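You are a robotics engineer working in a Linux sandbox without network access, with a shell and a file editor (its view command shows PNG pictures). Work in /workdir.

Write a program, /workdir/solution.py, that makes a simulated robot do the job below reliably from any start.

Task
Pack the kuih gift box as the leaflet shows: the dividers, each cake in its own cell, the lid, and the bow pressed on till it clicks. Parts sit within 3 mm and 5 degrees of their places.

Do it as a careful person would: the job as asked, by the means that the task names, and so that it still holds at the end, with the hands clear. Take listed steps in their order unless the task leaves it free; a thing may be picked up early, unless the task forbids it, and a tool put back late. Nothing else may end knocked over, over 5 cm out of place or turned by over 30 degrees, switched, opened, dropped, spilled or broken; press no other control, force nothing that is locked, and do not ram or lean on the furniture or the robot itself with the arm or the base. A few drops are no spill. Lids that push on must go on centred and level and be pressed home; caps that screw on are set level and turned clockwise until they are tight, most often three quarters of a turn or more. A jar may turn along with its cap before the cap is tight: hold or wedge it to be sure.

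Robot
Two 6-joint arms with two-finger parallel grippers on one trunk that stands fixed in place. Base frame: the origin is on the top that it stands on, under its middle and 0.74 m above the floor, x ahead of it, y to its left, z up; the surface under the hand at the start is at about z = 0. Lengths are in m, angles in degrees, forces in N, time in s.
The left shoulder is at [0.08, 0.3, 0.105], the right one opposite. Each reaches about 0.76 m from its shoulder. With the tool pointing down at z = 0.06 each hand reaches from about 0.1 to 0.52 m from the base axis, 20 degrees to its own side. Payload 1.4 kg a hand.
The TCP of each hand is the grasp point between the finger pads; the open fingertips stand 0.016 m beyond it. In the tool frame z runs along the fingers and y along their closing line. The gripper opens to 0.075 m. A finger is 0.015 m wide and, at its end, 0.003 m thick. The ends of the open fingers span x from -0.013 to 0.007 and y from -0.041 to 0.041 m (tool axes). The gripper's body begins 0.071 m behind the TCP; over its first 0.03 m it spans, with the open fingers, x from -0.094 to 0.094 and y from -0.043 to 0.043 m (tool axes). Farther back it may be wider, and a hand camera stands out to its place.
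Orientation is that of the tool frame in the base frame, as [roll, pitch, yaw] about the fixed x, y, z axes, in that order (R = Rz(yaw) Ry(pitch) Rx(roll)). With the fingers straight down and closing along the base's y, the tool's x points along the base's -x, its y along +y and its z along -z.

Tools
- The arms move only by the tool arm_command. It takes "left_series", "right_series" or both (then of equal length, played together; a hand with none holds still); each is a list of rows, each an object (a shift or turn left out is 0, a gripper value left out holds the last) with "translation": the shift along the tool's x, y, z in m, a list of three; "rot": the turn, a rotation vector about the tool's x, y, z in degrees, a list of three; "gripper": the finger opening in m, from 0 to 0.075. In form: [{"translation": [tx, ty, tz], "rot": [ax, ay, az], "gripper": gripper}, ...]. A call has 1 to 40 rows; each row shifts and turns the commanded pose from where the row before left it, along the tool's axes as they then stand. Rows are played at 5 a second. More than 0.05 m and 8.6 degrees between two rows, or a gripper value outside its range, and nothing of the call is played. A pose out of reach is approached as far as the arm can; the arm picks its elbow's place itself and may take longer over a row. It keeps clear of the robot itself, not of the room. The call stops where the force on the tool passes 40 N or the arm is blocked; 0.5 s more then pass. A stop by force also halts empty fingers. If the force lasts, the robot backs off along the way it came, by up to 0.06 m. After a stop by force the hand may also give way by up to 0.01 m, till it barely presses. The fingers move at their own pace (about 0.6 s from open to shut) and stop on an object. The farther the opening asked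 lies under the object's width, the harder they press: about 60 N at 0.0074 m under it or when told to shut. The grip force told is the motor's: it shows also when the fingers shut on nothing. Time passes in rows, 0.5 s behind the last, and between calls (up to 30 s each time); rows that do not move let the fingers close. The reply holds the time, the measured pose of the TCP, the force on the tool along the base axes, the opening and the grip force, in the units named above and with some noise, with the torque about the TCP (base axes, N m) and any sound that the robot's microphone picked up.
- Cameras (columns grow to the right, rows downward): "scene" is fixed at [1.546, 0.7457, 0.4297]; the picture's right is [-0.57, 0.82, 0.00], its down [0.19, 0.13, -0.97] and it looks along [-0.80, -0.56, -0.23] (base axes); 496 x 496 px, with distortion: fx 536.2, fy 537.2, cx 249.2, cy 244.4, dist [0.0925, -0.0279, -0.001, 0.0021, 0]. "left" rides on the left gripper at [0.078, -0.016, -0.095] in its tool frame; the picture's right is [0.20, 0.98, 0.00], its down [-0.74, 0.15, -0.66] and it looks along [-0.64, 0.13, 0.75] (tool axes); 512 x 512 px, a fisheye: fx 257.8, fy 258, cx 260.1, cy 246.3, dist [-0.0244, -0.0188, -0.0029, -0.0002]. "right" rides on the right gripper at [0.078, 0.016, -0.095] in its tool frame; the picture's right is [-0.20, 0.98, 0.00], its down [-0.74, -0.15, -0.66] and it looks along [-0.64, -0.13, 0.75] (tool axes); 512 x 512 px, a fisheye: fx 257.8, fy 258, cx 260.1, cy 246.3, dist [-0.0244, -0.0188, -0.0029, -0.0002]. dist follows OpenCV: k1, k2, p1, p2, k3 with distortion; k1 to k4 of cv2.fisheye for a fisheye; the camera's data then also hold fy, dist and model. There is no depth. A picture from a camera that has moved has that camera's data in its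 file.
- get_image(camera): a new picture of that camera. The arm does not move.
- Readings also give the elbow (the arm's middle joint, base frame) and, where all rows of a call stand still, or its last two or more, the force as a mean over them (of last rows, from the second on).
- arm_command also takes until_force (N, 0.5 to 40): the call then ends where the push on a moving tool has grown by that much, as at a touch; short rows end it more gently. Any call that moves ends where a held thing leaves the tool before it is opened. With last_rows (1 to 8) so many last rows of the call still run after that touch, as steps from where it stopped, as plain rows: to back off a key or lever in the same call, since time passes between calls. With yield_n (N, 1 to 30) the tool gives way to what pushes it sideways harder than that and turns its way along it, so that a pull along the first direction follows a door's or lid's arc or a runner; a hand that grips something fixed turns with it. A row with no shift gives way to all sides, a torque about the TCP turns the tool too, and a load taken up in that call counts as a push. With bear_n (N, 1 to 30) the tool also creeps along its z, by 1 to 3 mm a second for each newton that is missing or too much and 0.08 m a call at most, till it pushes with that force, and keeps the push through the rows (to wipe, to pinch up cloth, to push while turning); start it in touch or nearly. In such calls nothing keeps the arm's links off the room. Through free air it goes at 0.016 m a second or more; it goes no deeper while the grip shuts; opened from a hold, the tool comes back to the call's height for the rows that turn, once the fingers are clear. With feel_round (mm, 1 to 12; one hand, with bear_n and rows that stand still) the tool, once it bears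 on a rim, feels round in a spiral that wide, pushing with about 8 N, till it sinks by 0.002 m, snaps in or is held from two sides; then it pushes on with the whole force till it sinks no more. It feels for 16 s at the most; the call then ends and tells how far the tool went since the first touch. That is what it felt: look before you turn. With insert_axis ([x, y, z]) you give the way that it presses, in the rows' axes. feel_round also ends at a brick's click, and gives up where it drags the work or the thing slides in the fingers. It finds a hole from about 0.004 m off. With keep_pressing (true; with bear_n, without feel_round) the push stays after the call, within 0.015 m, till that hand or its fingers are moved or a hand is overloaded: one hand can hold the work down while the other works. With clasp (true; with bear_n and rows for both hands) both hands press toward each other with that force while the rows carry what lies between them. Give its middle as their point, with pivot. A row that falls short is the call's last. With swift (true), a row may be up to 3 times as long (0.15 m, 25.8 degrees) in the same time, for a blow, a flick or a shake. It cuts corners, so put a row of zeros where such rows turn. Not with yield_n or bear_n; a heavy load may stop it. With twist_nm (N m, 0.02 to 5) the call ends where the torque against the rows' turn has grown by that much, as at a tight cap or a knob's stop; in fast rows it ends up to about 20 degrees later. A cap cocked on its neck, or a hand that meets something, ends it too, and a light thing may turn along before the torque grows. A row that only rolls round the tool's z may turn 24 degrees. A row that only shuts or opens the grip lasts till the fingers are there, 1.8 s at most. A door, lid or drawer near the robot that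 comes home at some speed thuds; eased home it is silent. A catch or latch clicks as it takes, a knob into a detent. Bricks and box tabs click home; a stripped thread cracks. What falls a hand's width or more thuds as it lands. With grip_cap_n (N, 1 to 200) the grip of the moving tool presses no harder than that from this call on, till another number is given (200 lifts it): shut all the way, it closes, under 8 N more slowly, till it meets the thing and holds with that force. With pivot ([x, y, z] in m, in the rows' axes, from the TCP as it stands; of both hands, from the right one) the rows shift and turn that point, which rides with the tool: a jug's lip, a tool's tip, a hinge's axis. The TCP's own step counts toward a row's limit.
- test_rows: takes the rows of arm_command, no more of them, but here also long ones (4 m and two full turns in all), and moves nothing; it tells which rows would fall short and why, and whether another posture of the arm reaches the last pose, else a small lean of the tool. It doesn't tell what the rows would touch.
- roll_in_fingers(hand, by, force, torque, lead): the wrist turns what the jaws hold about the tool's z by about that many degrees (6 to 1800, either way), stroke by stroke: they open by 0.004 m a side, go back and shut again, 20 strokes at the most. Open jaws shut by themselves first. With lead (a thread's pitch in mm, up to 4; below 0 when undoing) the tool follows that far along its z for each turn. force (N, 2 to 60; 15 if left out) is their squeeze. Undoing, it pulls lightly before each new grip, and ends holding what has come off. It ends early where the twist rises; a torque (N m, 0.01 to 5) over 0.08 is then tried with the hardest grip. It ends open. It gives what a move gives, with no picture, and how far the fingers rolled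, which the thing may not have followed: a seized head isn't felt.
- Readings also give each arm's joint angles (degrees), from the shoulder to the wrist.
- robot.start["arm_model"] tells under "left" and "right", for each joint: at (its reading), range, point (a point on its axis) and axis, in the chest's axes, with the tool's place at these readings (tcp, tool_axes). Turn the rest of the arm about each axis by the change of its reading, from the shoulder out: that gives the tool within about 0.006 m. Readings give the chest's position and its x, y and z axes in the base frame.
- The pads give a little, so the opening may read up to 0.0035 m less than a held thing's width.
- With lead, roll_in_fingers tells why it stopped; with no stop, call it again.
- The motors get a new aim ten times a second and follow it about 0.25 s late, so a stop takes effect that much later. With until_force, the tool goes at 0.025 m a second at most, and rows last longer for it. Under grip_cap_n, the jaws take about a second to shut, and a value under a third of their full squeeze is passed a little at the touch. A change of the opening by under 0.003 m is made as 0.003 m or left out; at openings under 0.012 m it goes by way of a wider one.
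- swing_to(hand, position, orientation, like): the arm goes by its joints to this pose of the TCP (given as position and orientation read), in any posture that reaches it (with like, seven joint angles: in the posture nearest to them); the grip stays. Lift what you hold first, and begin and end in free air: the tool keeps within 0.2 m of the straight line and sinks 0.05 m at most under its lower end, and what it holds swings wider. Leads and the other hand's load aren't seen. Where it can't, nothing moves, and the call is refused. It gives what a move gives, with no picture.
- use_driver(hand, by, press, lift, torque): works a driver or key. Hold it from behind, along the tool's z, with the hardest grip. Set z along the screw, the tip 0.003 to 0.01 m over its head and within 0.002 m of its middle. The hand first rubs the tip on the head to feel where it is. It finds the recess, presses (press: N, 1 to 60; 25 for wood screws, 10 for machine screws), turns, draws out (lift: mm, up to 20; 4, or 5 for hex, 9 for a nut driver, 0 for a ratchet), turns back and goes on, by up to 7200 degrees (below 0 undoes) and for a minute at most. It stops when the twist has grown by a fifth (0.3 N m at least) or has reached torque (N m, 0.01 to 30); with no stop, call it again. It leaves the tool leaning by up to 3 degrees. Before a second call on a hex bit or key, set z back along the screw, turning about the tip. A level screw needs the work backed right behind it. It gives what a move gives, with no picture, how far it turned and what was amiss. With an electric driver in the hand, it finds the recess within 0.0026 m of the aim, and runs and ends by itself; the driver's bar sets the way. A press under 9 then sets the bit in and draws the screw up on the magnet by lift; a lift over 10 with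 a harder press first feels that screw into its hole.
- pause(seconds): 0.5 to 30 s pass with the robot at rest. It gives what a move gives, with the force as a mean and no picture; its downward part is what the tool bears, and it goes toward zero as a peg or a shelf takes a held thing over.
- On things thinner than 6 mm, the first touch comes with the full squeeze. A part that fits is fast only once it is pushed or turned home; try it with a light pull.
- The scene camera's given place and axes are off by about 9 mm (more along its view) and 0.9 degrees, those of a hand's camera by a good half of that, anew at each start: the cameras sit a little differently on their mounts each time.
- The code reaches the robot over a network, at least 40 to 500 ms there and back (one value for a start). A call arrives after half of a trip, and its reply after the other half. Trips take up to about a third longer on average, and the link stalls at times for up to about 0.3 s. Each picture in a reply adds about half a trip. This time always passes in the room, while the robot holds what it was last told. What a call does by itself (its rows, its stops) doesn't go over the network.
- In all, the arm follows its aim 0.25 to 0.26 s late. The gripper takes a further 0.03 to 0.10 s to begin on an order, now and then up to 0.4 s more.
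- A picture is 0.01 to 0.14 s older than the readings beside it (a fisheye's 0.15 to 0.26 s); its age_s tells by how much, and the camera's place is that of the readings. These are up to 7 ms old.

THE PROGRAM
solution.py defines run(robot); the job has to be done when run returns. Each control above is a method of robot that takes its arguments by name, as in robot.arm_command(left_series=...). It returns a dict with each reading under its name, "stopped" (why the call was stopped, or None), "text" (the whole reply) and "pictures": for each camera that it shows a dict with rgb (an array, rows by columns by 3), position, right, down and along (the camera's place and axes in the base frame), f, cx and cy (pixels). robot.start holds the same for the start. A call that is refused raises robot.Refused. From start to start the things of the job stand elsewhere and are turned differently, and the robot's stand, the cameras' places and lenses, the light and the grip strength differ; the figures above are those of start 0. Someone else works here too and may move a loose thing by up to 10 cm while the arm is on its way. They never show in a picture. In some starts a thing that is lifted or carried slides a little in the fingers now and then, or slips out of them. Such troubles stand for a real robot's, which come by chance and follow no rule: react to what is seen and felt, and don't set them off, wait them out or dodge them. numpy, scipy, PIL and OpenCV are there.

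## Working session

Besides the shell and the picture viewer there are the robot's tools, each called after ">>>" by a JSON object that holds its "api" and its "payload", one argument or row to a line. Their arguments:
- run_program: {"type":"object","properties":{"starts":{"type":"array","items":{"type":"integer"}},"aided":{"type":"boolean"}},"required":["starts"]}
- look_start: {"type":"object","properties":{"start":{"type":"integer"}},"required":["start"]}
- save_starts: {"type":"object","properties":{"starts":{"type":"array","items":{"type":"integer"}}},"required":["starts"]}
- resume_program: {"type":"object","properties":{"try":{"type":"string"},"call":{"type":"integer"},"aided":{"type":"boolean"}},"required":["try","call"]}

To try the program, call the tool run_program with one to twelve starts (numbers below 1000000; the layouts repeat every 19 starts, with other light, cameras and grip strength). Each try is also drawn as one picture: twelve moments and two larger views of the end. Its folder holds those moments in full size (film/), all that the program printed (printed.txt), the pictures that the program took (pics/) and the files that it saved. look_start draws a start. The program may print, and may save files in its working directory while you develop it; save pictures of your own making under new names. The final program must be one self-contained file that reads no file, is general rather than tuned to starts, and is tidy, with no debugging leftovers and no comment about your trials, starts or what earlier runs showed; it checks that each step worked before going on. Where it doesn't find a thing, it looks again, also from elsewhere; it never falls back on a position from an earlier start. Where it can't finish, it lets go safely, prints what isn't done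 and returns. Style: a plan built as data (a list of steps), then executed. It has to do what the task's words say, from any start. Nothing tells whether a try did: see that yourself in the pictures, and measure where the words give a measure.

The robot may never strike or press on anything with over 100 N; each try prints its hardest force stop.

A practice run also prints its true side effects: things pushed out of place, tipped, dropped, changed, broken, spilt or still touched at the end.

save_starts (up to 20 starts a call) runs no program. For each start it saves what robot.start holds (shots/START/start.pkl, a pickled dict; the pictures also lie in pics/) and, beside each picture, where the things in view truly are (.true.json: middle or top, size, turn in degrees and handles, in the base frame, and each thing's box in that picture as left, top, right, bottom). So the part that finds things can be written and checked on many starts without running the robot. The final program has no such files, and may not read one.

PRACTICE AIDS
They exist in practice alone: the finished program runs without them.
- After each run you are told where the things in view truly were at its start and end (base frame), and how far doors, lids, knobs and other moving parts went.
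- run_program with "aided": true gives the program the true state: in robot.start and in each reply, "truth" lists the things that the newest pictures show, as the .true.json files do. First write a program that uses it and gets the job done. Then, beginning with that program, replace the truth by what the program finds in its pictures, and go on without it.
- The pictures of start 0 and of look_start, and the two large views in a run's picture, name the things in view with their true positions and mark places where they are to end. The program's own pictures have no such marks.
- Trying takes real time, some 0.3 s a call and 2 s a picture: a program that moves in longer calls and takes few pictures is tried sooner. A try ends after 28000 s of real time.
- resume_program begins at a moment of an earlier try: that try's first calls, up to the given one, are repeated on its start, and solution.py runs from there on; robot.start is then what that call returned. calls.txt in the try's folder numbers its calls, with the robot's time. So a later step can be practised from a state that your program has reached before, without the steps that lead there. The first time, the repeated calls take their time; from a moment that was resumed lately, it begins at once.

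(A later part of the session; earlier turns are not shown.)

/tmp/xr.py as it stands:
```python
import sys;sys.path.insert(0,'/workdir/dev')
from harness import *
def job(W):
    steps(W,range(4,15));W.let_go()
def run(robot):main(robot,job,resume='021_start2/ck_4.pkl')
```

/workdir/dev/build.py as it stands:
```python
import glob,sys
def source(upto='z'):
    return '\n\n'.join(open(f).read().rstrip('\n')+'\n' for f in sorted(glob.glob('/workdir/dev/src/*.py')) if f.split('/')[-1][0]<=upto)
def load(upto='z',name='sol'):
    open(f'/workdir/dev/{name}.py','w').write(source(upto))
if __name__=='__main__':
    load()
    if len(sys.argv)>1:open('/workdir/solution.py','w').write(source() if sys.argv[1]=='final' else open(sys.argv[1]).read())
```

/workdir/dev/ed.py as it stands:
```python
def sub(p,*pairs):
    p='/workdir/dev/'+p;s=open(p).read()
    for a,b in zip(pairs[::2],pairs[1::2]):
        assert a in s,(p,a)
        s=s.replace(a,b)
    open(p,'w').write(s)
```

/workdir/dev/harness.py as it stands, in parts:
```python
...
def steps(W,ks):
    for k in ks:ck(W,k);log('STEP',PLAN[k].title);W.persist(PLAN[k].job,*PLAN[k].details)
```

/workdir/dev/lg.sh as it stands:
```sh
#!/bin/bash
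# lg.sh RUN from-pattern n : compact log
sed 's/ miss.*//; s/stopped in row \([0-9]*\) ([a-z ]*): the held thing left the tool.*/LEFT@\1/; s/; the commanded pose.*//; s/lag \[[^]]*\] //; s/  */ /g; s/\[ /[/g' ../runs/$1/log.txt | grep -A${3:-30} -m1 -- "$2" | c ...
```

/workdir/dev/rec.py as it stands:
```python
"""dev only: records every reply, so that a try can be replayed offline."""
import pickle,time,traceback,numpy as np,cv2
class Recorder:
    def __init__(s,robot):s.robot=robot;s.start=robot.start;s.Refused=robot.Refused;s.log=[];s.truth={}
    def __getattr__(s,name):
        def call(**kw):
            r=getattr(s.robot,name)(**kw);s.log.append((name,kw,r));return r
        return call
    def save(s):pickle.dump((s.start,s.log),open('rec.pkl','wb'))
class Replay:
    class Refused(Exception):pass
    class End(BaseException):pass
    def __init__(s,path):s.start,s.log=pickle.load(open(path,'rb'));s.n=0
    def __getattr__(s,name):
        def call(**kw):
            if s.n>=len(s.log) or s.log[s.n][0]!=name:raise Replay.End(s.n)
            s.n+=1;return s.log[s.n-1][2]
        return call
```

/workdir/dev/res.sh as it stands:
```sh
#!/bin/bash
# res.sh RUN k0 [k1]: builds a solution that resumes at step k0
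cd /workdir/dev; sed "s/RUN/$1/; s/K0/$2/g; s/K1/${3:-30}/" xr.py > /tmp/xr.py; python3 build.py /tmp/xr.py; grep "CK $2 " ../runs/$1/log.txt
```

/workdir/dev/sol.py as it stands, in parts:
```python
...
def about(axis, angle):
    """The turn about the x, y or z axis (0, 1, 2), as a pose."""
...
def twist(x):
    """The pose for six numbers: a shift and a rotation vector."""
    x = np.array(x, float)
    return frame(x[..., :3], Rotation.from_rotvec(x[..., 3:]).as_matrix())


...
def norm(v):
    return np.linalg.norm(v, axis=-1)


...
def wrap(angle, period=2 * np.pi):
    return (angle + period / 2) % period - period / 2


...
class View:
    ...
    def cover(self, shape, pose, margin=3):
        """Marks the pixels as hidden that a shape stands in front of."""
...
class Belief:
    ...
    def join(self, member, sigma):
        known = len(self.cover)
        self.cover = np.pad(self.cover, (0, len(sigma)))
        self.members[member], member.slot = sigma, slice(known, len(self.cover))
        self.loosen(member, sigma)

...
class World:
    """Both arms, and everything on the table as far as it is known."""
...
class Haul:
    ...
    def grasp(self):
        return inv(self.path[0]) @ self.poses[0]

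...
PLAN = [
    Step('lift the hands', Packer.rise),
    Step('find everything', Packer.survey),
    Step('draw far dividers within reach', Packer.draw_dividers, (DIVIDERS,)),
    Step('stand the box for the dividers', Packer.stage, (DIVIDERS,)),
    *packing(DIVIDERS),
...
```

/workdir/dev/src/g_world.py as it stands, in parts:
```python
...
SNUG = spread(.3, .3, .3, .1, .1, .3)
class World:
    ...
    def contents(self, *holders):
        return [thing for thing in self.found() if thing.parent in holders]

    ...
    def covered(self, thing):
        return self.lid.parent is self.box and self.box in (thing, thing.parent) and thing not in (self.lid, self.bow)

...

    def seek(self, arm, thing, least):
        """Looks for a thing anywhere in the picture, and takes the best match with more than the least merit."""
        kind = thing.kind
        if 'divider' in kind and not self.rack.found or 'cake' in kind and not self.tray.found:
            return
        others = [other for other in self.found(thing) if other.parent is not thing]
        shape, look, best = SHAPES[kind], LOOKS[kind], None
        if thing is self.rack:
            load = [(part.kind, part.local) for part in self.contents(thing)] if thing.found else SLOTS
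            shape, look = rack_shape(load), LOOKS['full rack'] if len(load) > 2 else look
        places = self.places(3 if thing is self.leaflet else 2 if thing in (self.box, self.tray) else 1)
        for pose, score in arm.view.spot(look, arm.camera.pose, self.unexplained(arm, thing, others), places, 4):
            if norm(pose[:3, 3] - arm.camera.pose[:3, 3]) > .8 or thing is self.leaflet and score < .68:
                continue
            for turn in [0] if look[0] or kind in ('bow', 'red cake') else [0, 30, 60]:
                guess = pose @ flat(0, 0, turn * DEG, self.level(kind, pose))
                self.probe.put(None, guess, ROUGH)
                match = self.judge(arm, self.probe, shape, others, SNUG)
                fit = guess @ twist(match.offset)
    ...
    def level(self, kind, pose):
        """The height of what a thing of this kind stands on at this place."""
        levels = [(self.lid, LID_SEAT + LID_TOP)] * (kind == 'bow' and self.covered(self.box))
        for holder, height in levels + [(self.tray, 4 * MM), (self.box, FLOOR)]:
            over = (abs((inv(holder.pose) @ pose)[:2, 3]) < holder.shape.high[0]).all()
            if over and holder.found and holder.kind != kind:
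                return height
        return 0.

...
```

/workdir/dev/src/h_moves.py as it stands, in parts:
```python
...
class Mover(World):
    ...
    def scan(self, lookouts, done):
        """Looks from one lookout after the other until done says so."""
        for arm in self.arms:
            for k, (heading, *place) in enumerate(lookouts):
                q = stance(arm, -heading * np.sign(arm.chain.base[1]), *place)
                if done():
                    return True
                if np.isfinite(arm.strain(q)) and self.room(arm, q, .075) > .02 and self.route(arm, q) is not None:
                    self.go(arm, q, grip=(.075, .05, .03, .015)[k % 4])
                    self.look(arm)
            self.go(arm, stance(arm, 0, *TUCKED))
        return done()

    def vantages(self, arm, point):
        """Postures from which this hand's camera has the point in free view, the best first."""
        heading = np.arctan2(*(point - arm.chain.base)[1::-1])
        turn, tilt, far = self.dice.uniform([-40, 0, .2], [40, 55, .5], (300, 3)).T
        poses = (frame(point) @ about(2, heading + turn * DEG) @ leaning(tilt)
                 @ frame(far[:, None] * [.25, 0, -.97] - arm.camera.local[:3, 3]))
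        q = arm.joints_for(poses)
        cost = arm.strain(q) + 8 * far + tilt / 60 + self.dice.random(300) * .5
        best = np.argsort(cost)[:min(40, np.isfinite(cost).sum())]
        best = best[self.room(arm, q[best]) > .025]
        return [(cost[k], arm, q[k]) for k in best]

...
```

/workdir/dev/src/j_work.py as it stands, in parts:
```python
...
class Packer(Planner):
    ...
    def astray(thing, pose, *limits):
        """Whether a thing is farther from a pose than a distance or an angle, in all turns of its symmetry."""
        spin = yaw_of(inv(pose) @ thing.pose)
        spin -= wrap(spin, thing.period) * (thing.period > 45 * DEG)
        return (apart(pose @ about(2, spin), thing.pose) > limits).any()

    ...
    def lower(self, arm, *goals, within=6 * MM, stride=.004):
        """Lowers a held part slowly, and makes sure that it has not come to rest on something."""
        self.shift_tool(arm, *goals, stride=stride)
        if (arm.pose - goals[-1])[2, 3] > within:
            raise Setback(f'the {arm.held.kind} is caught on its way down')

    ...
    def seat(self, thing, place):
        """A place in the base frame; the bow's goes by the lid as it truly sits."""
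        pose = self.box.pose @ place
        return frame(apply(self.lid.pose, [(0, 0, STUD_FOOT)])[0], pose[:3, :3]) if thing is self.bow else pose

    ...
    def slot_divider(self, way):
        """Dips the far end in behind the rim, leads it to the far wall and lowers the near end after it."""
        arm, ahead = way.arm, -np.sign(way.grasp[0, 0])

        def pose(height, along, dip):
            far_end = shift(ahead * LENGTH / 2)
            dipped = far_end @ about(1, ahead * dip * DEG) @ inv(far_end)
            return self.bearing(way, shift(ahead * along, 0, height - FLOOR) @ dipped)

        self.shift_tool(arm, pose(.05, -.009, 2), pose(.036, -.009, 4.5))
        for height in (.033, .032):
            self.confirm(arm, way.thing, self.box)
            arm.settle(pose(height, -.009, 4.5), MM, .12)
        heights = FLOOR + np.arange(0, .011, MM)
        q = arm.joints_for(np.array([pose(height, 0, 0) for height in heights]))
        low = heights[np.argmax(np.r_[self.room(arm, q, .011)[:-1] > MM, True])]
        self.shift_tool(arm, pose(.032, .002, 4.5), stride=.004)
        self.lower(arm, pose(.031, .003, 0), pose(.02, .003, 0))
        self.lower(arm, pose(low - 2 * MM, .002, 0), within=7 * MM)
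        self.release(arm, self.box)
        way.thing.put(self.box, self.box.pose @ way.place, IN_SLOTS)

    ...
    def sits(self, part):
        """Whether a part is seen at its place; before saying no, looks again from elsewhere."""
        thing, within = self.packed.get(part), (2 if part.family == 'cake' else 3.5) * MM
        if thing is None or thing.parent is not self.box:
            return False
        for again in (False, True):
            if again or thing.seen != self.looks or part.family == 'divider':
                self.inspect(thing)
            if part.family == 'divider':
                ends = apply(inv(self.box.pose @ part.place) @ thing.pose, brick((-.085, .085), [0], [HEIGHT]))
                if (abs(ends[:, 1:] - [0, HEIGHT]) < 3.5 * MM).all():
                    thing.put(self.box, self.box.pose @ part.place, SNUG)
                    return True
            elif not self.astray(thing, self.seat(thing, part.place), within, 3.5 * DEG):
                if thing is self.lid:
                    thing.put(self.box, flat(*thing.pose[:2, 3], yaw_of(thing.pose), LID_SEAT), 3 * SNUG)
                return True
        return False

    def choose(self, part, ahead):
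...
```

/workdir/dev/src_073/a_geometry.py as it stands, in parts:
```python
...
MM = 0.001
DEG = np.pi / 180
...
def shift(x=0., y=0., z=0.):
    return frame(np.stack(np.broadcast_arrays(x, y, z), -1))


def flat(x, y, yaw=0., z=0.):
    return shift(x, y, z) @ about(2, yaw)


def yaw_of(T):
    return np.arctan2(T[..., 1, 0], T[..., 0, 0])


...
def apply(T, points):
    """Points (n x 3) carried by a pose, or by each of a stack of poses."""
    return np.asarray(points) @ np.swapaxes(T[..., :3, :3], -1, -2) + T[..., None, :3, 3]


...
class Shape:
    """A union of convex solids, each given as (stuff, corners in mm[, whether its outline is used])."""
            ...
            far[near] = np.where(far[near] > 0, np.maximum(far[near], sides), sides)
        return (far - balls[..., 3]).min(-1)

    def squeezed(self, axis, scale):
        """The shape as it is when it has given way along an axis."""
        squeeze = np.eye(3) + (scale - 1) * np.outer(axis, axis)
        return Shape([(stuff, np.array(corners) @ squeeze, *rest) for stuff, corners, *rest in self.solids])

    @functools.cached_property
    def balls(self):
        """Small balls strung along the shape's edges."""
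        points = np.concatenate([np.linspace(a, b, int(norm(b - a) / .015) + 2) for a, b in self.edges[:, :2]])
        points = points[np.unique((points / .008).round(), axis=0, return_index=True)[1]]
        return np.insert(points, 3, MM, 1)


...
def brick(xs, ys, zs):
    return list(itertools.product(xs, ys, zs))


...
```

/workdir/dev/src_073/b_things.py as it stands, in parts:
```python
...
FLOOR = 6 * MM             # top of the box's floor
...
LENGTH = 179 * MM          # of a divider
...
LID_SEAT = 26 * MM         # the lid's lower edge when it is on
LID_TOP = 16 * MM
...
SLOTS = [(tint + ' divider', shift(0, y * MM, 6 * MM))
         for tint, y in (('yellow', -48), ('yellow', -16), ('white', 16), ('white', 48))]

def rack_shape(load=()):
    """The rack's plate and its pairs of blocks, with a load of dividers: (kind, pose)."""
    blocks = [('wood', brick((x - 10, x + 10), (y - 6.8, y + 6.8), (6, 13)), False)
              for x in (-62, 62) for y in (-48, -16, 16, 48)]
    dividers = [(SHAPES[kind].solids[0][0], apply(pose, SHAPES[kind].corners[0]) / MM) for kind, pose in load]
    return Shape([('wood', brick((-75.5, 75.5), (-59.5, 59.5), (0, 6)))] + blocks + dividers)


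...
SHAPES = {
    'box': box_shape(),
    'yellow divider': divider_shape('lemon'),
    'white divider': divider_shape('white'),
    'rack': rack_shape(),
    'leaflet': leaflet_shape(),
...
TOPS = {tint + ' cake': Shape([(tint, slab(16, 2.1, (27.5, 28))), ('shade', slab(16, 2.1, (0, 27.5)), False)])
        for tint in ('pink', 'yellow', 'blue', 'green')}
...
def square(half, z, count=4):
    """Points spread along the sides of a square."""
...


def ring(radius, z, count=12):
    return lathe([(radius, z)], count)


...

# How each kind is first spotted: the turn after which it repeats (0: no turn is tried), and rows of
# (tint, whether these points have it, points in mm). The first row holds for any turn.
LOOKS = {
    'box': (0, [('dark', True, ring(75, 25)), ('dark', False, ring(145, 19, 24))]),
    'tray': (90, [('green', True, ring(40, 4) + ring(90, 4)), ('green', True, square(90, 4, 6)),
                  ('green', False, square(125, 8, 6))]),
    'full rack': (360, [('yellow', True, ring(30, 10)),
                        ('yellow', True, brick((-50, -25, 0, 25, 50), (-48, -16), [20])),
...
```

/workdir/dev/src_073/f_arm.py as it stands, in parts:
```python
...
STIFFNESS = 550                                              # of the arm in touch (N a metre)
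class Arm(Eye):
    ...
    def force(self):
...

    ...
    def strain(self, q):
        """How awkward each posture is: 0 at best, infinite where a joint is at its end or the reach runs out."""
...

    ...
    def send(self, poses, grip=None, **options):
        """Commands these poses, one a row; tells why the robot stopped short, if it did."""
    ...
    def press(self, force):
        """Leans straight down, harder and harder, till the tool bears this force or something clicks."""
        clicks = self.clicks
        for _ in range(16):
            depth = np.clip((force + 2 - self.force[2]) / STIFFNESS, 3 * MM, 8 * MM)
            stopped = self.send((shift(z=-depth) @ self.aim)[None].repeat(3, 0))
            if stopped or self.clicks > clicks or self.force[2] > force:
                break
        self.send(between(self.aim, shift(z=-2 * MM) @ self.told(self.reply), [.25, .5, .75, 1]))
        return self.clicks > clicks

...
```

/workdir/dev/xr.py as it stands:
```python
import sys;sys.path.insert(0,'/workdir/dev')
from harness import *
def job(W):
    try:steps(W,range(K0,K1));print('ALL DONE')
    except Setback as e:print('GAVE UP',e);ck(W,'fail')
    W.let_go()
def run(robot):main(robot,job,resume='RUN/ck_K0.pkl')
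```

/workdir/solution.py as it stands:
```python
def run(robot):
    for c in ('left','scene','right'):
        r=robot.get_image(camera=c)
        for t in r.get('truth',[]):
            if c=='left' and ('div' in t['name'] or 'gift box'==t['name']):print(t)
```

```bash
cd /workdir/dev; sed -n '/^class Shape/,$p' src/a_geometry.py; sed -n '/def agreement/,/^class Match/p' src/c_seeing.py
```

```text
class Shape:
    """A union of convex solids, each given as (stuff, corners in mm[, whether its outline is used])."""

    def __init__(self, solids):
        self.solids = solids
        self.stuff = np.array([STUFF.index(solid[0]) for solid in solids])
        self.corners = [np.array(solid[1], float) * MM for solid in solids]
        planes, edges, owners = [], [], []
        for k, (solid, V) in enumerate(zip(solids, self.corners)):
            hull = ConvexHull(V)
            planes.append(np.unique(hull.equations.round(6) + 0., axis=0))
            for i, (triangle, neighbours) in enumerate(zip(hull.simplices, hull.neighbors)):
                for corner, j in enumerate(neighbours):
                    a, b = hull.equations[[i, j], :3]
                    if j > i and a @ b < .9999:
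                        edges.append([*V[np.delete(triangle, corner)], a, b])
                        owners.append(k)
        self.planes = np.array([np.resize(p, (max(map(len, planes)), 4)) for p in planes])
        self.edges, self.owners = np.array(edges), np.array(owners)
        self.traced = np.array([len(solid) < 3 or solid[2] for solid in solids])
        every = np.concatenate(self.corners)
        self.low, self.high = every.min(0), every.max(0)
        self.middle, self.radius = (self.low + self.high) / 2, norm(self.high - self.low) / 2

    def hit(self, eye, rays):
        """How far along each ray the shape begins (inf if it is missed), and the stuff met there."""
        far, stuff = np.full(len(rays), np.inf), np.zeros(len(rays), int)
        near = norm(np.cross(self.middle - eye, unit(rays))) < self.radius
        if near.any():
            slope = np.tensordot(rays[near], self.planes[..., :3], (1, 2))
            t = -(self.planes @ np.r_[eye, 1]) / np.where(slope == 0, 1e-12, slope)
            enter, leave = np.where(slope < 0, t, 0).max(-1), np.where(slope >= 0, t, np.inf).min(-1)
            enter = np.where((enter < leave) & (enter > 0), enter, np.inf)
            far[near], stuff[near] = enter.min(1), self.stuff[enter.argmin(1)]
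        return far, stuff

    def gap(self, pose, balls):
        """The least room between the shape and each set of balls (x, y, z, radius), never overstated."""
        local = (balls[..., :3] - pose[:3, 3]) @ pose[:3, :3]
        far = norm(np.maximum(abs(local - self.middle) - (self.high - self.low) / 2, 0))
        near = far < balls[..., 3] + .03
        if near.any():
            sides = (np.tensordot(local[near], self.planes[..., :3], (1, 2)) + self.planes[..., 3]).max(-1).min(-1)
            far[near] = np.where(far[near] > 0, np.maximum(far[near], sides), sides)
        return (far - balls[..., 3]).min(-1)

    def squeezed(self, axis, scale):
        """The shape as it is when it has given way along an axis."""
        squeeze = np.eye(3) + (scale - 1) * np.outer(axis, axis)
        return Shape([(stuff, np.array(corners) @ squeeze, *rest) for stuff, corners, *rest in self.solids])

    def balls(self):
        """Small balls strung along the shape's edges."""
        points = np.concatenate([np.linspace(a, b, int(norm(b - a) / .015) + 2) for a, b in self.edges[:, :2]])
        points = points[np.unique((points / .008).round(), axis=0, return_index=True)[1]]
        return np.insert(points, 3, MM, 1)


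def carry(T, balls):
    centres = apply(T, balls[:, :3])
    return np.concatenate([centres, np.broadcast_to(balls[:, 3:], centres.shape[:-1] + (1,))], -1)


def between(start, end, parts):
    """Poses at these parts of the straight way from one pose to another."""
    parts = np.asarray(parts, float)[:, None]
    turn = twist(parts * untwist(frame(R=end[:3, :3] @ start[:3, :3].T)))[:, :3, :3]
    return frame(start[:3, 3] + parts * (end - start)[:3, 3], turn @ start[:3, :3])


def brick(xs, ys, zs):
    return list(itertools.product(xs, ys, zs))


def lathe(profile, sides=16):
    """Corners of a round solid with this (radius, height) profile."""
    angles = np.arange(sides) * 2 * np.pi / sides
    grow = 2 / (1 + np.cos(np.pi / sides))
    return [(grow * r * np.cos(a), grow * r * np.sin(a), z) for r, z in profile for a in angles]


def slab(half, corner, zs):
    """Corners of a square layer with cut corners."""
    return [(sx * x, sy * y, z) for sx, sy, z in brick((1, -1), (1, -1), zs)
            for x, y in ((half, half - corner), (half - corner, half))]


def fourfold(solids):
    return [(stuff, apply(about(2, k * np.pi / 2), corners), *rest)
            for k in range(4) for stuff, corners, *rest in solids]
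    def agreement(self, shape, pose, scene):
        """How many pixels of a shape should show, and the share of them that have its tints or are washed out."""
        corners = self.project(apply(pose, np.concatenate(shape.corners))).clip(0, 511)
        low, size = corners.min(0), np.ptp(corners, axis=0) + 1e-6
        pixels = low + size * np.random.default_rng(0).random((1200, 2))
        pixels = pixels[self.sees(pixels)]
        rays = self.rays(pixels)
        depth, stuff = first_hit([(shape, pose)], rays)
        shows = np.isfinite(depth)
        shows[shows] = depth[shows] < first_hit(scene, rays[shows])[0]
        has, count = 0., 0
        for name, (tint, usual) in TINT_OF.items():
            spots = pixels[shows & (stuff == STUFF.index(name))]
            if len(spots):
                tinted, washed = (self.sample(self.tints[which], spots) for which in (tint, 'glare'))
                has += np.maximum(tinted / usual, washed).sum()
                count += len(spots)
        return count * size.prod() / 1200, has / max(count, 1)


def first_hit(scene, rays):
    """Distance and stuff of what each camera ray meets first in a scene: a list of (shape, pose)."""
    depth, stuff = np.full(len(rays), np.inf), np.full(len(rays), STUFF.index('far'))
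    for shape, pose in scene:
        far, met = shape.hit(-pose[:3, 3] @ pose[:3, :3], rays @ pose[:3, :3])
        depth, stuff = np.minimum(depth, far), np.where(far < depth, met, stuff)
    return depth, stuff


class Outline:
    """Points along the visible outline of a shape, with the colour step to be expected across each."""

    def __init__(self, view, shape, pose, scene):
        eye = -pose[:3, 3] @ pose[:3, :3]
        facing = np.einsum('nkj,nj->nk', shape.edges[:, 2:], eye - shape.edges[:, 0])
        rim = (facing[:, 0] * facing[:, 1] < 0) & shape.traced[shape.owners]
        edges, owners = shape.edges[rim], shape.owners[rim]
        lengths = norm(view.project(apply(pose, edges[:, 1])) - view.project(apply(pose, edges[:, 0])))
        ends = np.cumsum(np.minimum(lengths, 300))
        gap = np.clip(ends[-1] / 400, 2, 5)
        steps = np.interp(np.arange(.5 * gap, ends[-1] + gap / 2, gap), np.r_[0, ends], np.arange(len(ends) + 1))
        index = np.minimum(steps.astype(int), len(ends) - 1)
        a, b, n1, n2 = np.moveaxis(edges[index], 1, 0)
        points = a + (b - a) * (steps - index)[:, None]
        out = unit(np.cross(b - a, points - eye))
        out *= np.sign((out * (n1 + n2)).sum(1))[:, None]
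        far = norm(points - eye)
        on, beside = apply(pose, points), apply(pose, points + out * far[:, None] * 1.5 / view.focus[0])
        depth, back = first_hit([(shape, pose), *scene], unit(np.r_[on, beside]))
        stuff, back = shape.stuff[owners[index]], back[len(on):]
        face = np.where(facing[rim][index, :1] > 0, n1, n2)
        mirrors = (stuff == STUFF.index('card')) & (face[:, 2] < .5) & ((face * (eye - points)).sum(1) < .6 * far)
        keep = (view.sees(view.project(on)) & (depth[:len(on)] > far - .8 * MM) & ~mirrors
                & (depth[len(on):] > far - 4 * MM) & (PLAINNESS[stuff, back] > 0))
        self.view, self.gap = view, gap
        self.points, self.along, self.out = points[keep], unit(b - a)[keep], out[keep]
        self.stuff, self.back = stuff[keep], back[keep]
        self.contrast = CONTRAST[self.stuff, self.back]

    def pixels(self, pose):
        """Where the points lie in the picture, and their outward normals there."""
        at, ahead, outside = (self.view.project(apply(pose, self.points + 1e-4 * step))
                              for step in (0, self.along, self.out))
        normal = unit((ahead - at)[..., ::-1] * [1, -1])
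        return at, normal * np.sign(((outside - at) * normal).sum(-1, keepdims=True))

    def score(self, poses, width, most=70):
        """How well the colours on both sides of the outline agree, for each of a stack of poses."""
        pick = slice(None, None, len(self.points) // most + 1)
        normal = self.pixels(poses[0])[1][pick]
        at = self.view.project(apply(poses, self.points[pick]))
        inside, outside = at - width * normal, at + width * normal
        step = self.view.sample(self.view.soft, inside) - self.view.sample(self.view.soft, outside)
        step = np.clip((step * self.contrast[pick]).sum(-1), -.3, .7) / .7
        return np.where(self.view.sees(inside) & self.view.sees(outside), step, .15).mean(-1)

    def crispness(self, pose):
        """The part of the outline along which there runs an edge, of whatever colours."""
        at, normal = self.pixels(pose)
        along, offsets = normal[:, None, ::-1] * [1, -1], np.arange(-4, 5) / 2
        line = at[:, None] + offsets[:, None] * normal[:, None]
        slopes = np.stack([sum(self.view.sample(image, line + k * along) for k in (-1.5, 0, 1.5)) / 3
                           for image in self.view.slopes], -1)
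        across, askew = (norm((slopes * way[:, :, None]).sum(-1)) for way in (normal[:, None], along))
        height = summit(across, offsets[1:-1], 1, (across > 1.5 * askew)[:, 1:-1])[1]
        return np.clip(height / .02 - 1, 0, 1).mean()

    def seek(self, pose, reach):
        """For each point the likeliest edge within reach pixels: (place, normal, trust).

        Colour tells which edge it is; brightness, which the camera keeps sharper, tells just where it lies.
        """
        at, normal = self.pixels(pose)
        offsets = np.arange(-2 * reach - 8, 2 * reach + 9) / 2
        line = at[:, None] + offsets[:, None] * normal[:, None]
        along = normal[:, None, ::-1] * [1, -1]
        colours = sum(self.view.sample(self.view.image, line + k * along) for k in (-1, 0, 1)) / 3
        colours[~self.view.sees(line)] = np.nan
        slopes = (colours[:, :-6] + 2 * colours[:, 1:-5] + colours[:, 2:-4]
                  - colours[:, 4:-2] - 2 * colours[:, 5:-1] - colours[:, 6:]) / 4
        offsets = offsets[4:-4]
        near = np.exp(-(offsets / reach) ** 2) * (abs(offsets) <= reach)
        rough, height = summit(np.einsum('nsc,nc->ns', slopes, self.contrast), offsets, .5, near)
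        step = (PALETTE[self.stuff] - PALETTE[self.back]) @ LUMA
        light = np.sign(step[:, None]) * (slopes @ LUMA)
        fine, sharp = summit(light, offsets, 60, np.exp(-((offsets - rough[:, None]) / 2) ** 2))
        offset = np.where((abs(step) > 40) & (sharp > 20) & (abs(fine - rough) < 2.8), fine, rough)
        return at + offset[:, None] * normal, normal, np.clip((height - .05) / .15, 0, 1)


def summit(curves, places, most, liking):
    """The place and the height of each curve's best peak; heights count up to a limit, and as they are liked."""
    before, middle, after = curves[:, :-2], curves[:, 1:-1], curves[:, 2:]
    peaks = np.where((middle >= before) & (middle > after) & (liking > 0), middle, 0)
    best = (np.clip(peaks, 0, most) * liking).argmax(1)
    a, b, c, peak = (np.nan_to_num(v[np.arange(len(best)), best]) for v in (before, middle, after, peaks))
    return places[best] + .5 * np.clip((a - c) / np.minimum(2 * (a - 2 * b + c), -1e-6), -.5, .5), peak


class Match:
```

```bash
cd /workdir/dev; W=130 ./lg.sh 076_start108 "CK 6" 64 | cut -c1-130 | tail -52; sed -n '/    def spot/,/def agreement/p' src/c_seeing.py
```

```text
 145 t222 l 13 p [434.6 56.5 124.3] F [4. -1.5 1. ] w2.0 g59.1 
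 146 t223 l 4 p [434. 55.3 83.9] F [-1.3 0.8 0.4] w2.0 g59.4 
look 44 left wd:79,79/88/951/167 box:84,91/850/24225/125 inhand [-32. -0. 56.8 -171.4 -0.1 55. ]
 148 t226 l 5 p [431.8 61.5 73.7] F [-1.2 1.2 0.1] w2.0 g58.9 
look 45 left wd:100,100/92/911/176 box:87,92/775/23476/128 inhand [-32.1 -0.1 56.7 -171.1 -0.1 55.8]
 150 t227 l 3 p [432.2 59.9 68.5] F [2.8 -1.3 1.1] w2.0 g58.8 
 151 t229 l 3 p [432.3 62.5 68.4] F [-0.7 0.2 -2. ] w2.0 g59.4 
 152 t230 l 3 p [433.4 61.1 73.2] F [2.5 -0.9 -0.7] w2.0 g59.0 
 153 t231 l 3 p [433.3 61.1 72.4] F [0.2 0.1 0.8] w2.0 g58.7 
look 46 left wd:97,100/90/910/175 box:82,96/825/24041/129 inhand [-32. -0.2 56.8 -171. -0.2 56.1]
 155 t233 l 3 p [432.3 61.6 68.3] F [1.2 -0.9 0.2] w2.0 g59.3 
 156 t234 l 3 p [432.6 62.6 69.2] F [3.1 -1. 0.3] w2.0 g59.1 
 157 t235 l 3 p [433.3 61.5 69.7] F [0.3 -0.2 0.2] w2.0 g59.0 
 158 t237 l 5 p [434.1 54.5 71.1] F [-3. 4.4 -1. ] w2.0 g59.1 
 159 t240 l 12 p [433.4 52.4 48.6] F [-5. 3.9 1.3] w2.0 g58.6 
 160 t242 l 7 p [433.8 53. 41. ] F [-4.4 3.5 2. ] w2.0 g59.4 
SETBACK the white divider is caught on its way down
 161 t243 l 4 p [433.8 53. 41. ] F [-1. 1.9 3.3] w2.0 g59.0 
 162 t246 l 9 p [434.8 53.6 89.9] F [-0.5 0. -0.8] w2.0 g59.0 
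WAY white divider left 0.2 tilt 36 at [59.5 -0. 26.8]
 163 t247 l 3 p [435.9 56. 85.2] F [-0.6 -0.1 0.9] w2.0 g59.2 
look 47 left wd:92,97/90/891/175 box:87,93/830/24179/126 inhand [-31.9 -0.2 56.9 -170.8 -0.2 56.4]
 165 t249 l 2 p [432.6 62.4 73.8] F [1.8 0.6 0.1] w2.0 g59.0 
look 48 left wd:97,100/92/914/176 box:85,92/815/23794/129 inhand [-31.7 -0.3 57. -170.8 -0.2 56.7]
 167 t251 l 3 p [433.3 60. 72.1] F [-0. 0.4 1.2] w2.0 g58.9 
 168 t252 l 3 p [433.7 59.9 71.8] F [1.3 -0.9 0.2] w2.0 g58.8 
 169 t253 l 3 p [433. 61.5 71.1] F [3.1 -1.9 -0.1] w2.0 g58.9 
look 49 left wd:100,100/92/917/175 box:88,93/865/24821/128 inhand [-31.6 -0.3 57.1 -170.7 -0.2 56.8]
 171 t256 l 6 p [433.2 53.9 69.2] F [-5.1 5. -1.5] w2.0 g58.8 
 172 t259 l 12 p [433.8 52.4 44.9] F [0.7 -0.9 0.3] w2.0 g58.9 
 173 t261 l 7 p [433.6 52.2 39.2] F [4.9 1.8 5.9] w2.0 g59.0 
SETBACK the white divider is caught on its way down
 174 t262 l 4 p [433.4 52. 39. ] F [0.8 1.7 3.2] w2.0 g59.2 
 175 t264 l 9 p [433.2 53.2 87.9] F [3.3 -1.4 -1.5] w2.0 g58.2 
WAY white divider left 0.2 tilt 37 at [59.5 -0.1 26.8]
 176 t266 l 3 p [433.2 56.6 80.7] F [-0.7 0.1 1.1] w2.0 g59.0 
look 50 left wd:92,91/90/888/174 box:85,95/850/24981/128 inhand [-31.5 -0.3 57.2 -170.6 -0.3 57. ]
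 178 t268 l 2 p [432.7 62.3 73.3] F [-5.9 3.2 -1.3] w2.0 g58.8 
look 51 left wd:100,97/90/921/176 box:83,92/850/24001/127 inhand [-31.4 -0.3 57.2 -170.6 -0.3 57.1]
 180 t269 l 3 p [433.9 61. 71.4] F [1.6 -0.3 1.6] w2.0 g58.8 
look 52 left wd:92,97/92/923/177 box:83,94/835/24862/127 inhand [-31.3 -0.3 57.3 -170.6 -0.3 57.2]
 182 t272 l 6 p [434.1 51.3 69.3] F [-2.3 1.7 -0.3] w2.0 g59.5 
 183 t275 l 12 p [433.6 52.5 47.4] F [-0.7 0.4 0.8] w2.0 g59.1 
 184 t277 l 7 p [433.7 52.2 39.8] F [-0.7 0.8 3.3] w2.0 g59.2 
SETBACK the white divider is caught on its way down
 185 t278 l 4 p [433.7 52.2 39.7] F [-0.3 1. 3. ] w2.0 g58.4 
 186 t281 l 9 p [434.3 52.7 89.2] F [-2.8 1.5 -2.9] w2.0 g58.4 
WAY white divider left 0.2 tilt 37 at [59.6 -0.1 26.8]
 187 t282 l 3 p [435.2 54.7 83.7] F [3.5 -1.1 1. ] w2.0 g59.2 
look 53 left wd:93,100/92/901/175 box:83,93/815/24786/126 inhand [-31.3 -0.4 57.4 -170.5 -0.3 57.4]
 189 t284 l 5 p [433.4 62.9 73.5] F [-5.9 2.5 -1.6] w2.0 g58.7 
look 54 left wd:91,100/90/925/177 box:83,95/870/24002/127 inhand [-31.2 -0.4 57.4 -170.5 -0.3 57.4]
    def spot(self, look, camera, free, places, count):
        """The likeliest poses of a thing with this look at the given places, judged by the free pixels."""
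        period, rows = look
        free = free.astype(np.float32)

        def rate(poses, tint, wanted, points):
            pixels = self.project(apply(inv(camera) @ poses, np.array(points) * MM))
            seen, has = self.sample(free, pixels), self.sample(self.tints[tint], pixels)
            return ((seen * (has if wanted else 1 - has)).mean(-1) + .05) / (seen.mean(-1) + .25)

        poses = flat(*places.T, np.arctan2(*(camera[:2, 3] - places).T[::-1]))
        poses = poses[rate(poses, *rows[0]) > .45]
        if period == 360:
            poses = poses[np.argsort(norm(poses[:, :3, 3] - camera[:3, 3]))[:1500]]
        turns = about(2, np.arange(0, period or 1, 6) * DEG)
        scores = np.ones((len(turns), len(poses)))
        for done, row in enumerate(rows, 1):
            alive = np.nonzero(scores > .3 ** done * .5)
            scores[alive] *= rate(poses[alive[1]] @ turns[alive[0]], *row)
            scores[scores < .45 ** len(rows)] = 0
        found, apart = [], max(norm(np.array(rows[1][2])[:, :2]).mean() * MM / 2, .03)
        while len(found) < count and scores.size and scores.max() > 0:
            turn, place = np.unravel_index(scores.argmax(), scores.shape)
            found.append((poses[place] @ turns[turn], scores.max() ** (1 / len(rows))))
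            scores[:, norm(poses[:, :3, 3] - poses[place, :3, 3]) < apart] = 0
        return found

    def agreement(self, shape, pose, scene):
```

```bash
cd /workdir/dev; grep -n "rack_shape" src/*.py *.py | grep -v "^sol\|^final" ; cat ed.py; cat rl.py; cat > /tmp/p1.py <<'E'
from ed import sub
sub('src/a_geometry.py','''    @functools.cached_property
    def balls(self):''','''    def laden(self, load):
        """The shape together with a load of others: (shape, pose)."""
        return Shape(self.solids + [(stuff, apply(pose, np.array(corners) * MM) / MM, *rest)
                                    for shape, pose in load for stuff, corners, *rest in shape.solids])

    @functools.cached_property
    def balls(self):''')
sub('src/b_things.py','''def rack_shape(load=()):
    """The rack's plate and its pairs of blocks, with a load of dividers: (kind, pose)."""
''','''def rack_shape():
''','''    dividers = [(SHAPES[kind].solids[0][0], apply(pose, SHAPES[kind].corners[0]) / MM) for kind, pose in load]
    return Shape([('wood', brick((-75.5, 75.5), (-59.5, 59.5), (0, 6)))] + blocks + dividers)''',
'''    return Shape([('wood', brick((-75.5, 75.5), (-59.5, 59.5), (0, 6)))] + blocks)''',
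'''# How each kind is first spotted''','''def laden_box_look(load):
    tops = [(kind.split()[0], True, ring(7, 26, 6) + pose[:3, 3] / MM) for kind, pose in load if 'cake' in kind]
    return 360 if tops else 90, [('table', False, ring(80, 20)), ('dark', True, square(85, 30, 3)),
                                 ('dark', False, square(125, 10)), *tops]


# How each kind is first spotted''')
sub('src/g_world.py','''        shape, look, best = SHAPES[kind], LOOKS[kind], None
        if thing is self.rack:
            load = [(part.kind, part.local) for part in self.contents(thing)] if thing.found else SLOTS
            shape, look = rack_shape(load), LOOKS['full rack'] if len(load) > 2 else look
''','''        (shape, look), best = self.appearance(thing), None
''','''    def seek(self, arm, thing, least):''','''    def appearance(self, thing):
        """The shape and the look by which a thing is sought, with all that it holds."""
        load = [(part.kind, part.local) for part in self.contents(thing) if part not in (self.lid, self.bow)]
        look = LOOKS[thing.kind]
        if thing is self.rack:
            load = load if thing.found else SLOTS
            look = LOOKS['full rack'] if len(load) > 2 else look
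        elif load:
            look = laden_box_look(load)
        return SHAPES[thing.kind].laden([(TOPS.get(kind, SHAPES[kind]), pose) for kind, pose in load]), look

    def seek(self, arm, thing, least):''',
'''        levels = [(self.lid, LID_SEAT + LID_TOP)] * (kind == 'bow' and self.covered(self.box))
        for holder, height in levels + [(self.tray, 4 * MM), (self.box, FLOOR)]:''',
'''        levels = [(self.lid, LID_SEAT + LID_TOP)] * (kind == 'bow' and self.covered(self.box))
        for holder, height in levels + [(self.tray, 4 * MM), (self.box, LID_SEAT if kind == 'lid' else FLOOR)]:''')
sub('src/h_moves.py','''grip=(.075, .05, .03, .015)[k % 4])''','''grip=None if arm.held else (.075, .05, .03, .015)[k % 4])''',
'''        cost = arm.strain(q) + 8 * far + tilt / 60 + self.dice.random(300) * .5
''','''        cost = arm.strain(q) + 8 * far + tilt / 60 + self.dice.random(300) * .5 + 3 * (arm.held is not None)
''')
sub('src/f_arm.py','''        """Leans straight down, harder and harder, till the tool bears this force or something clicks."""''',
'''        """Leans down, harder and harder, till the tool bears this force or something clicks; it gives way sideways."""''',
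'''            stopped = self.send((shift(z=-depth) @ self.aim)[None].repeat(3, 0))''',
'''            aside = self.force[:2] / (4 * STIFFNESS) * (self.force[2] > 6)
            stopped = self.send((shift(*aside, -depth) @ self.aim)[None].repeat(3, 0))''')
sub('src/j_work.py','''        self.lower(arm, pose(low - 2 * MM, .002, 0), within=7 * MM)
''','''        home = pose(low - 2 * MM, .002, 0)
        self.lower(arm, home, within=14 * MM)
        short = (arm.pose - home)[2, 3] - 2 * MM
        if short > 3 * MM:      # the far end hangs low in the fingers, and has met the floor first
            dip = -short / (LENGTH / 2 + abs(way.grasp[0, 3])) / DEG
            self.lower(arm, pose(low - 2 * MM + short, .002, dip), within=7 * MM)
''','''            elif not self.astray(thing, self.seat(thing, part.place), within, 3.5 * DEG):
                if thing is self.lid:
                    thing.put(self.box, flat(*thing.pose[:2, 3], yaw_of(thing.pose), LID_SEAT), 3 * SNUG)
                return True
        return False
''','''            elif thing is self.lid:
                if self.lid_is_home():
                    return True
            elif not self.astray(thing, self.seat(thing, part.place), within, 3.5 * DEG):
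                return True
        return False

    def lid_is_home(self):
        """The lid lies low and level only with the rim inside it; then it also tells where the box stands."""
        lid, box = self.lid, self.box
        level = flat(*lid.pose[:2, 3], yaw_of(lid.pose), LID_SEAT)
        if self.astray(lid, level, 3 * MM, 2 * DEG) or self.astray(lid, box.pose, .05, 20 * DEG):
            return False
        box.local = shift(*(level - box.pose)[:2, 3]) @ box.local
        lid.put(box, level, 3 * SNUG)
        return True
''')
E
python3 /tmp/p1.py 2>&1 || (cp /tmp/p1.py . && python3 p1.py; rm p1.py)
```

```text
src/b_things.py:36:def rack_shape(load=()):
src/b_things.py:99:    'rack': rack_shape(),
src/g_world.py:146:            shape, look = rack_shape(load), LOOKS['full rack'] if len(load) > 2 else look
def sub(p,*pairs):
    p='/workdir/dev/'+p;s=open(p).read()
    for a,b in zip(pairs[::2],pairs[1::2]):
        assert a in s,(p,a)
        s=s.replace(a,b)
    open(p,'w').write(s)
"""rl.py RUN k look0 look1: replays a try from checkpoint k with the current code, as far as the calls agree."""
from harness import *
import os,re
run,k,a,b=sys.argv[1],sys.argv[2],int(sys.argv[3]),int(sys.argv[4])
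R=Replay(f'/workdir/runs/{run}/rec.pkl');W=load(f'/workdir/runs/{run}/ck_{k}.pkl',R)
m=re.search(r"resume='(.*?)'",open(f'/workdir/runs/{run}/solution.py').read())
first=int(re.search(r'CK \w+ (\d+)',open(f'/workdir/runs/{run}/log.txt').read()).group(1)) if m else 0
R.n=CFG['base']-first;CFG.update(base=first,out='/tmp/rp');os.makedirs('/tmp/rp',exist_ok=True)
old=World.look
def look(W,arm,*w):
    r=old(W,arm,*w)
    if W.looks>=b:raise Replay.End()
    return r
World.look=look
try:steps(W,range(int(k),len(PLAN)))
except (Replay.End,Setback) as e:print('end',e)
for l in LOG:
    if not l.startswith(' ') and not(l.startswith('look') and int(l.split()[1])<a):print(l[:200])
Traceback (most recent call last):
  File "/tmp/p1.py", line 1, in <module>
    from ed import sub
ModuleNotFoundError: No module named 'ed'
```

```bash
cd /workdir/dev; python3 build.py; grep -c laden sol.py; cat > lb.py <<'E'
"""lb.py RUN k n: can the laden box be found again in the recorded pictures?"""
from harness import *
run,k,n=sys.argv[1],sys.argv[2],int(sys.argv[3])
R=Replay(f'/workdir/runs/{run}/rec.pkl');W=load(f'/workdir/runs/{run}/ck_{k}.pkl',R)
R.n=CFG['base'];CFG.update(base=0,out='/tmp/rp',draw=False);end=W.looks+n
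old=World.look;res=[]
def look(W,arm,*w):
    r=old(W,arm,*w);box=W.box
    if box.seen==W.looks or W.covered(box):
        keep=(box.local,W.belief.cover.copy(),box.missed,box.seen,box.merit);true=box.pose;got=[]
        box.local=shift(.06,-.05)@box.local@about(2,.2);arm.accept=lambda t,m,*a:got.append((t.pose@twist(m.offset),m.merit))
        t0=time.time();W.seek(arm,box,.6);del arm.accept
        box.local,W.belief.cover,box.missed,box.seen,box.merit=keep
        res.append('%d%s:'%(len(W.contents(box)),'h'*(arm.held is W.lid))+('%.0f/%.0f(%.0f)'%(norm((got[0][0]-true)[:3,3])*1e3,wrap(yaw_of(got[0][0])-yaw_of(true),np.pi/2)/DEG,got[0][1]*100) if got else '-'))
    if W.looks>=end:raise Replay.End()
    return r
World.look=look
try:steps(W,range(int(k),len(PLAN)))
except (Replay.End,Setback) as e:print('end',e)
print(' '.join(res))
E
time python3 lb.py 076_start106 6 30; python3 lb.py 076_start106 17 40
```

```text
4
end 
2:0/-0(88) 2:0/-0(87) 2:0/-0(86) 3:0/0(86) 3:0/0(85) 3:654/42(62) 3:685/42(64) 3:- 3:0/0(83) 3:1/0(84) 4:0/-0(85) 4:0/0(84) 4:0/0(85) 4:3/-0(70) 4:3/-0(68) 4:- 4:1/1(85) 4:- 4:- 4:3/0(80) 4:0/0(84) 5:0/-0(84) 5:0/0(83) 5:3/1(86)
11:0/-0(86) 11:- 11:0/0(86) 11:0/0(83) 11:0/0(85) 12:0/0(86) 12:1/0(86) 12:- 12:- 12:0/0(85) 12:0/0(80) 13:0/-0(80) 13:0/-0(83) 13:0/-0(87) 13:- 13:- 13h:- 13h:0/-0(83) 13h:1/-0(78) 13h:0/-0(76) 14:1/-0(83) 14:- 14:- 14:- 14:0/0(76) 14:1/-0(78) 14:1/0(80) 15:1/0(79) 15:0/0(76) 15:0/0(77)
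real	0m35.732s
user	0m40.331s
sys	0m1.219s
```

```bash
cd /workdir/dev; ./res.sh 076_start108 6 8
```

```text
CK 6 134
```

>>> {"api": "resume_program", "payload": {
  "try": "076_start108",
  "call": 134,
  "aided": true
}}

```text
start 108: the program ran to its end; ended at 288 s after 54 calls; force stops 0; side effects: none; picture: runs/078_start108/film.png
truly, at the start (base frame, m): gift box middle [0.491, 0.072, 0.019], turned -87.0 degrees; yellow divider middle [0.772, 0.148, 0.017], turned 158.0 degrees; yellow divider middle [0.76, 0.118, 0.017], turned 158.0 degrees; white divider middle [0.748, 0.088, 0.017], turned 158.0 degrees; white divider middle [0.736, 0.059, 0.017], turned 158.0 degrees; yellow tapioca cake middle [0.216, 0.031, 0.018], turned -175.0 degrees; pink layer cake middle [0.27, 0.108, 0.018], turned -168.0 degrees; blue rice cake middle [0.151, 0.02, 0.018], turned -172.0 degrees; green rice cake middle [0.281, 0.043, 0.018], turned -165.0 degrees; red bean cake middle [0.14, 0.085, 0.017], turned -169.0 degrees; green rice cake middle [0.292, -0.022, 0.018], turned -173.0 degrees; blue rice cake middle [0.162, -0.045, 0.018], turned -166.0 degrees; pink layer cake middle [0.205, 0.096, 0.018], turned -170.0 degrees; yellow tapioca cake middle [0.227, -0.034, 0.018], turned -174.0 degrees; clear lid middle [0.763, -0.252, 0.016], turned -174.0 degrees; ribbon bow middle [0.46, -0.148, 0.018], turned -77.0 degrees
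truly, at the end (base frame, m): gift box middle [0.468, -0.003, 0.019], turned -84.0 degrees; yellow divider middle [0.465, 0.027, 0.017], turned -174.0 degrees; yellow divider middle [0.471, -0.034, 0.017], turned -174.0 degrees; white divider middle [0.498, -0.001, 0.017], turned 96.0 degrees; white divider middle [0.438, -0.007, 0.017], turned 96.0 degrees; yellow tapioca cake middle [0.216, 0.031, 0.018], turned -175.0 degrees; pink layer cake middle [0.27, 0.108, 0.018], turned -168.0 degrees; blue rice cake middle [0.151, 0.02, 0.018], turned -172.0 degrees; green rice cake middle [0.281, 0.043, 0.018], turned -165.0 degrees; red bean cake middle [0.14, 0.085, 0.017], turned -169.0 degrees; green rice cake middle [0.292, -0.022, 0.018], turned -173.0 degrees; blue rice cake middle [0.162, -0.045, 0.018], turned -166.0 degrees; pink layer cake middle [0.205, 0.096, 0.018], turned -170.0 degrees; yellow tapioca cake middle [0.227, -0.034, 0.018], turned -174.0 degrees; clear lid middle [0.763, -0.252, 0.016], turned -174.0 degrees; ribbon bow middle [0.46, -0.148, 0.018], turned -77.0 degrees
ALL DONE
real 92s cpu 7s looks 56 calls 188
```

```bash
cd /workdir/dev; W=110 ./lg.sh 078_start108 "CK 6" 70 | sed -n '25,40p'; grep "SITS\|SETB" ../runs/078_start108/log.txt; ./res.sh 076_start107 28
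```

```text
 156 t237 l 5 p [434.7 53.8 35.4] F [-5.3 1.7 0.3] w2.0 g58.8 
 157 t238 l 2 p [434.8 53.8 35.4] F [-0.4 0.2 0.7] w11.1 g0.1 
 158 t240 l 8 p [434.5 53.4 84.3] F [-0.7 -0.2 -1.3] w11.1 g0.0 
look 47 left wd:100,98/124/828/164 box:91,97/860/26981/125 
 160 t244 l 12 p [417.7 20.8 117.2] F [-3.3 3.4 -2.8] w11.1 g0.1 
look 48 left wd:91,96/380/3938/131 
SITS white divider True [-0. 0.4 -0.1] 0.1 0.1
CK 7 161
STEP put in the white divider of picture 3
WAY white divider left 1.2 tilt 41 at [59.4 -0. 27.7]
 162 t248 l 11 p [625.5 129.2 83.8] F [-5.9 1. -1.2] w17.0 g0.0 
look 49 left wd:67,77/234/1165/112 
 164 t250 l 6 p [642.5 125. 48.3] F [-5.6 2. -0.7] w17.0 g0.0 
look 50 left wd:74,92/190/1537/93 
 166 t252 l 4 p [643.4 123. 33.9] F [2. 0.1 0.8] w17.0 g0.0 
 167 t253 l 2 p [643.7 122.4 33.5] F [-4.3 1.5 -0.3] w2.0 g59.2 
SITS white divider True [-0.   0.4 -0.1] 0.1 0.1
SITS white divider True [-0.   0.2  0.1] 0.2 0.1
CK 28 409
```

>>> {"api": "resume_program", "payload": {
  "try": "076_start107",
  "call": 409,
  "aided": true
}}

```text
start 107: the program ran to its end; ended at 981 s after 163 calls; force stops 0; side effects: none; picture: runs/079_start107/film.png
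truly, at the start (base frame, m): gift box middle [0.525, 0.142, 0.019], turned 0.0 degrees; yellow divider middle [0.753, 0.171, 0.017], turned 177.0 degrees; yellow divider middle [0.751, 0.139, 0.017], turned 177.0 degrees; white divider middle [0.75, 0.107, 0.017], turned 177.0 degrees; white divider middle [0.748, 0.075, 0.017], turned 177.0 degrees; yellow tapioca cake middle [0.271, 0.001, 0.018], turned 167.0 degrees; pink layer cake middle [0.346, 0.056, 0.018], turned 174.0 degrees; blue rice cake middle [0.206, 0.01, 0.018], turned 170.0 degrees; green rice cake middle [0.337, -0.009, 0.018], turned 177.0 degrees; red bean cake middle [0.216, 0.076, 0.017], turned 173.0 degrees; green rice cake middle [0.327, -0.074, 0.018], turned 169.0 degrees; blue rice cake middle [0.196, -0.055, 0.018], turned 176.0 degrees; pink layer cake middle [0.281, 0.066, 0.018], turned 172.0 degrees; yellow tapioca cake middle [0.262, -0.065, 0.018], turned 168.0 degrees; clear lid middle [0.715, -0.147, 0.016], turned -73.0 degrees; ribbon bow middle [0.375, -0.218, 0.018], turned -71.0 degrees
truly, at the end (base frame, m): gift box middle [0.355, 0.251, 0.019], turned 15.0 degrees; yellow divider middle [0.363, 0.221, 0.017], turned -165.0 degrees; yellow divider middle [0.347, 0.28, 0.017], turned -165.0 degrees; white divider middle [0.385, 0.258, 0.017], turned 105.0 degrees; white divider middle [0.325, 0.243, 0.017], turned 105.0 degrees; yellow tapioca cake middle [0.31, 0.176, 0.02], turned -165.0 degrees; pink layer cake middle [0.339, 0.31, 0.02], turned 105.0 degrees; blue rice cake middle [0.43, 0.208, 0.02], turned -75.0 degrees; green rice cake middle [0.295, 0.235, 0.02], turned -165.0 degrees; red bean cake middle [0.354, 0.251, 0.019], turned -156.0 degrees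; green rice cake middle [0.412, 0.267, 0.02], turned -165.0 degrees; blue rice cake middle [0.28, 0.294, 0.02], turned -75.0 degrees; pink layer cake middle [0.371, 0.192, 0.02], turned 105.0 degrees; yellow tapioca cake middle [0.397, 0.326, 0.02], turned -75.0 degrees; clear lid middle [0.353, 0.252, 0.042], turned 15.0 degrees; ribbon bow middle [0.404, 0.252, 0.059], turned -167.0 degrees
Setback: the bow is caught on its way down
Setback: the bow is caught on its way down
Setback: the bow is caught on its way down
Setback: the bow is caught on its way down
Setback: the bow is not seen
Setback: the bow does not sit right
Setback: the bow is not where it was
GAVE UP too many setbacks
SCORE 15 parts, worst rb 49.1 mm, rb 180 deg | 0.5 0.5 1.0 0.5 1.9 1.2 0.2 0.2 0.3 0.3 1.1 1.9 1.0 2.2 49.1
real 304s cpu 16s looks 160 calls 571
```

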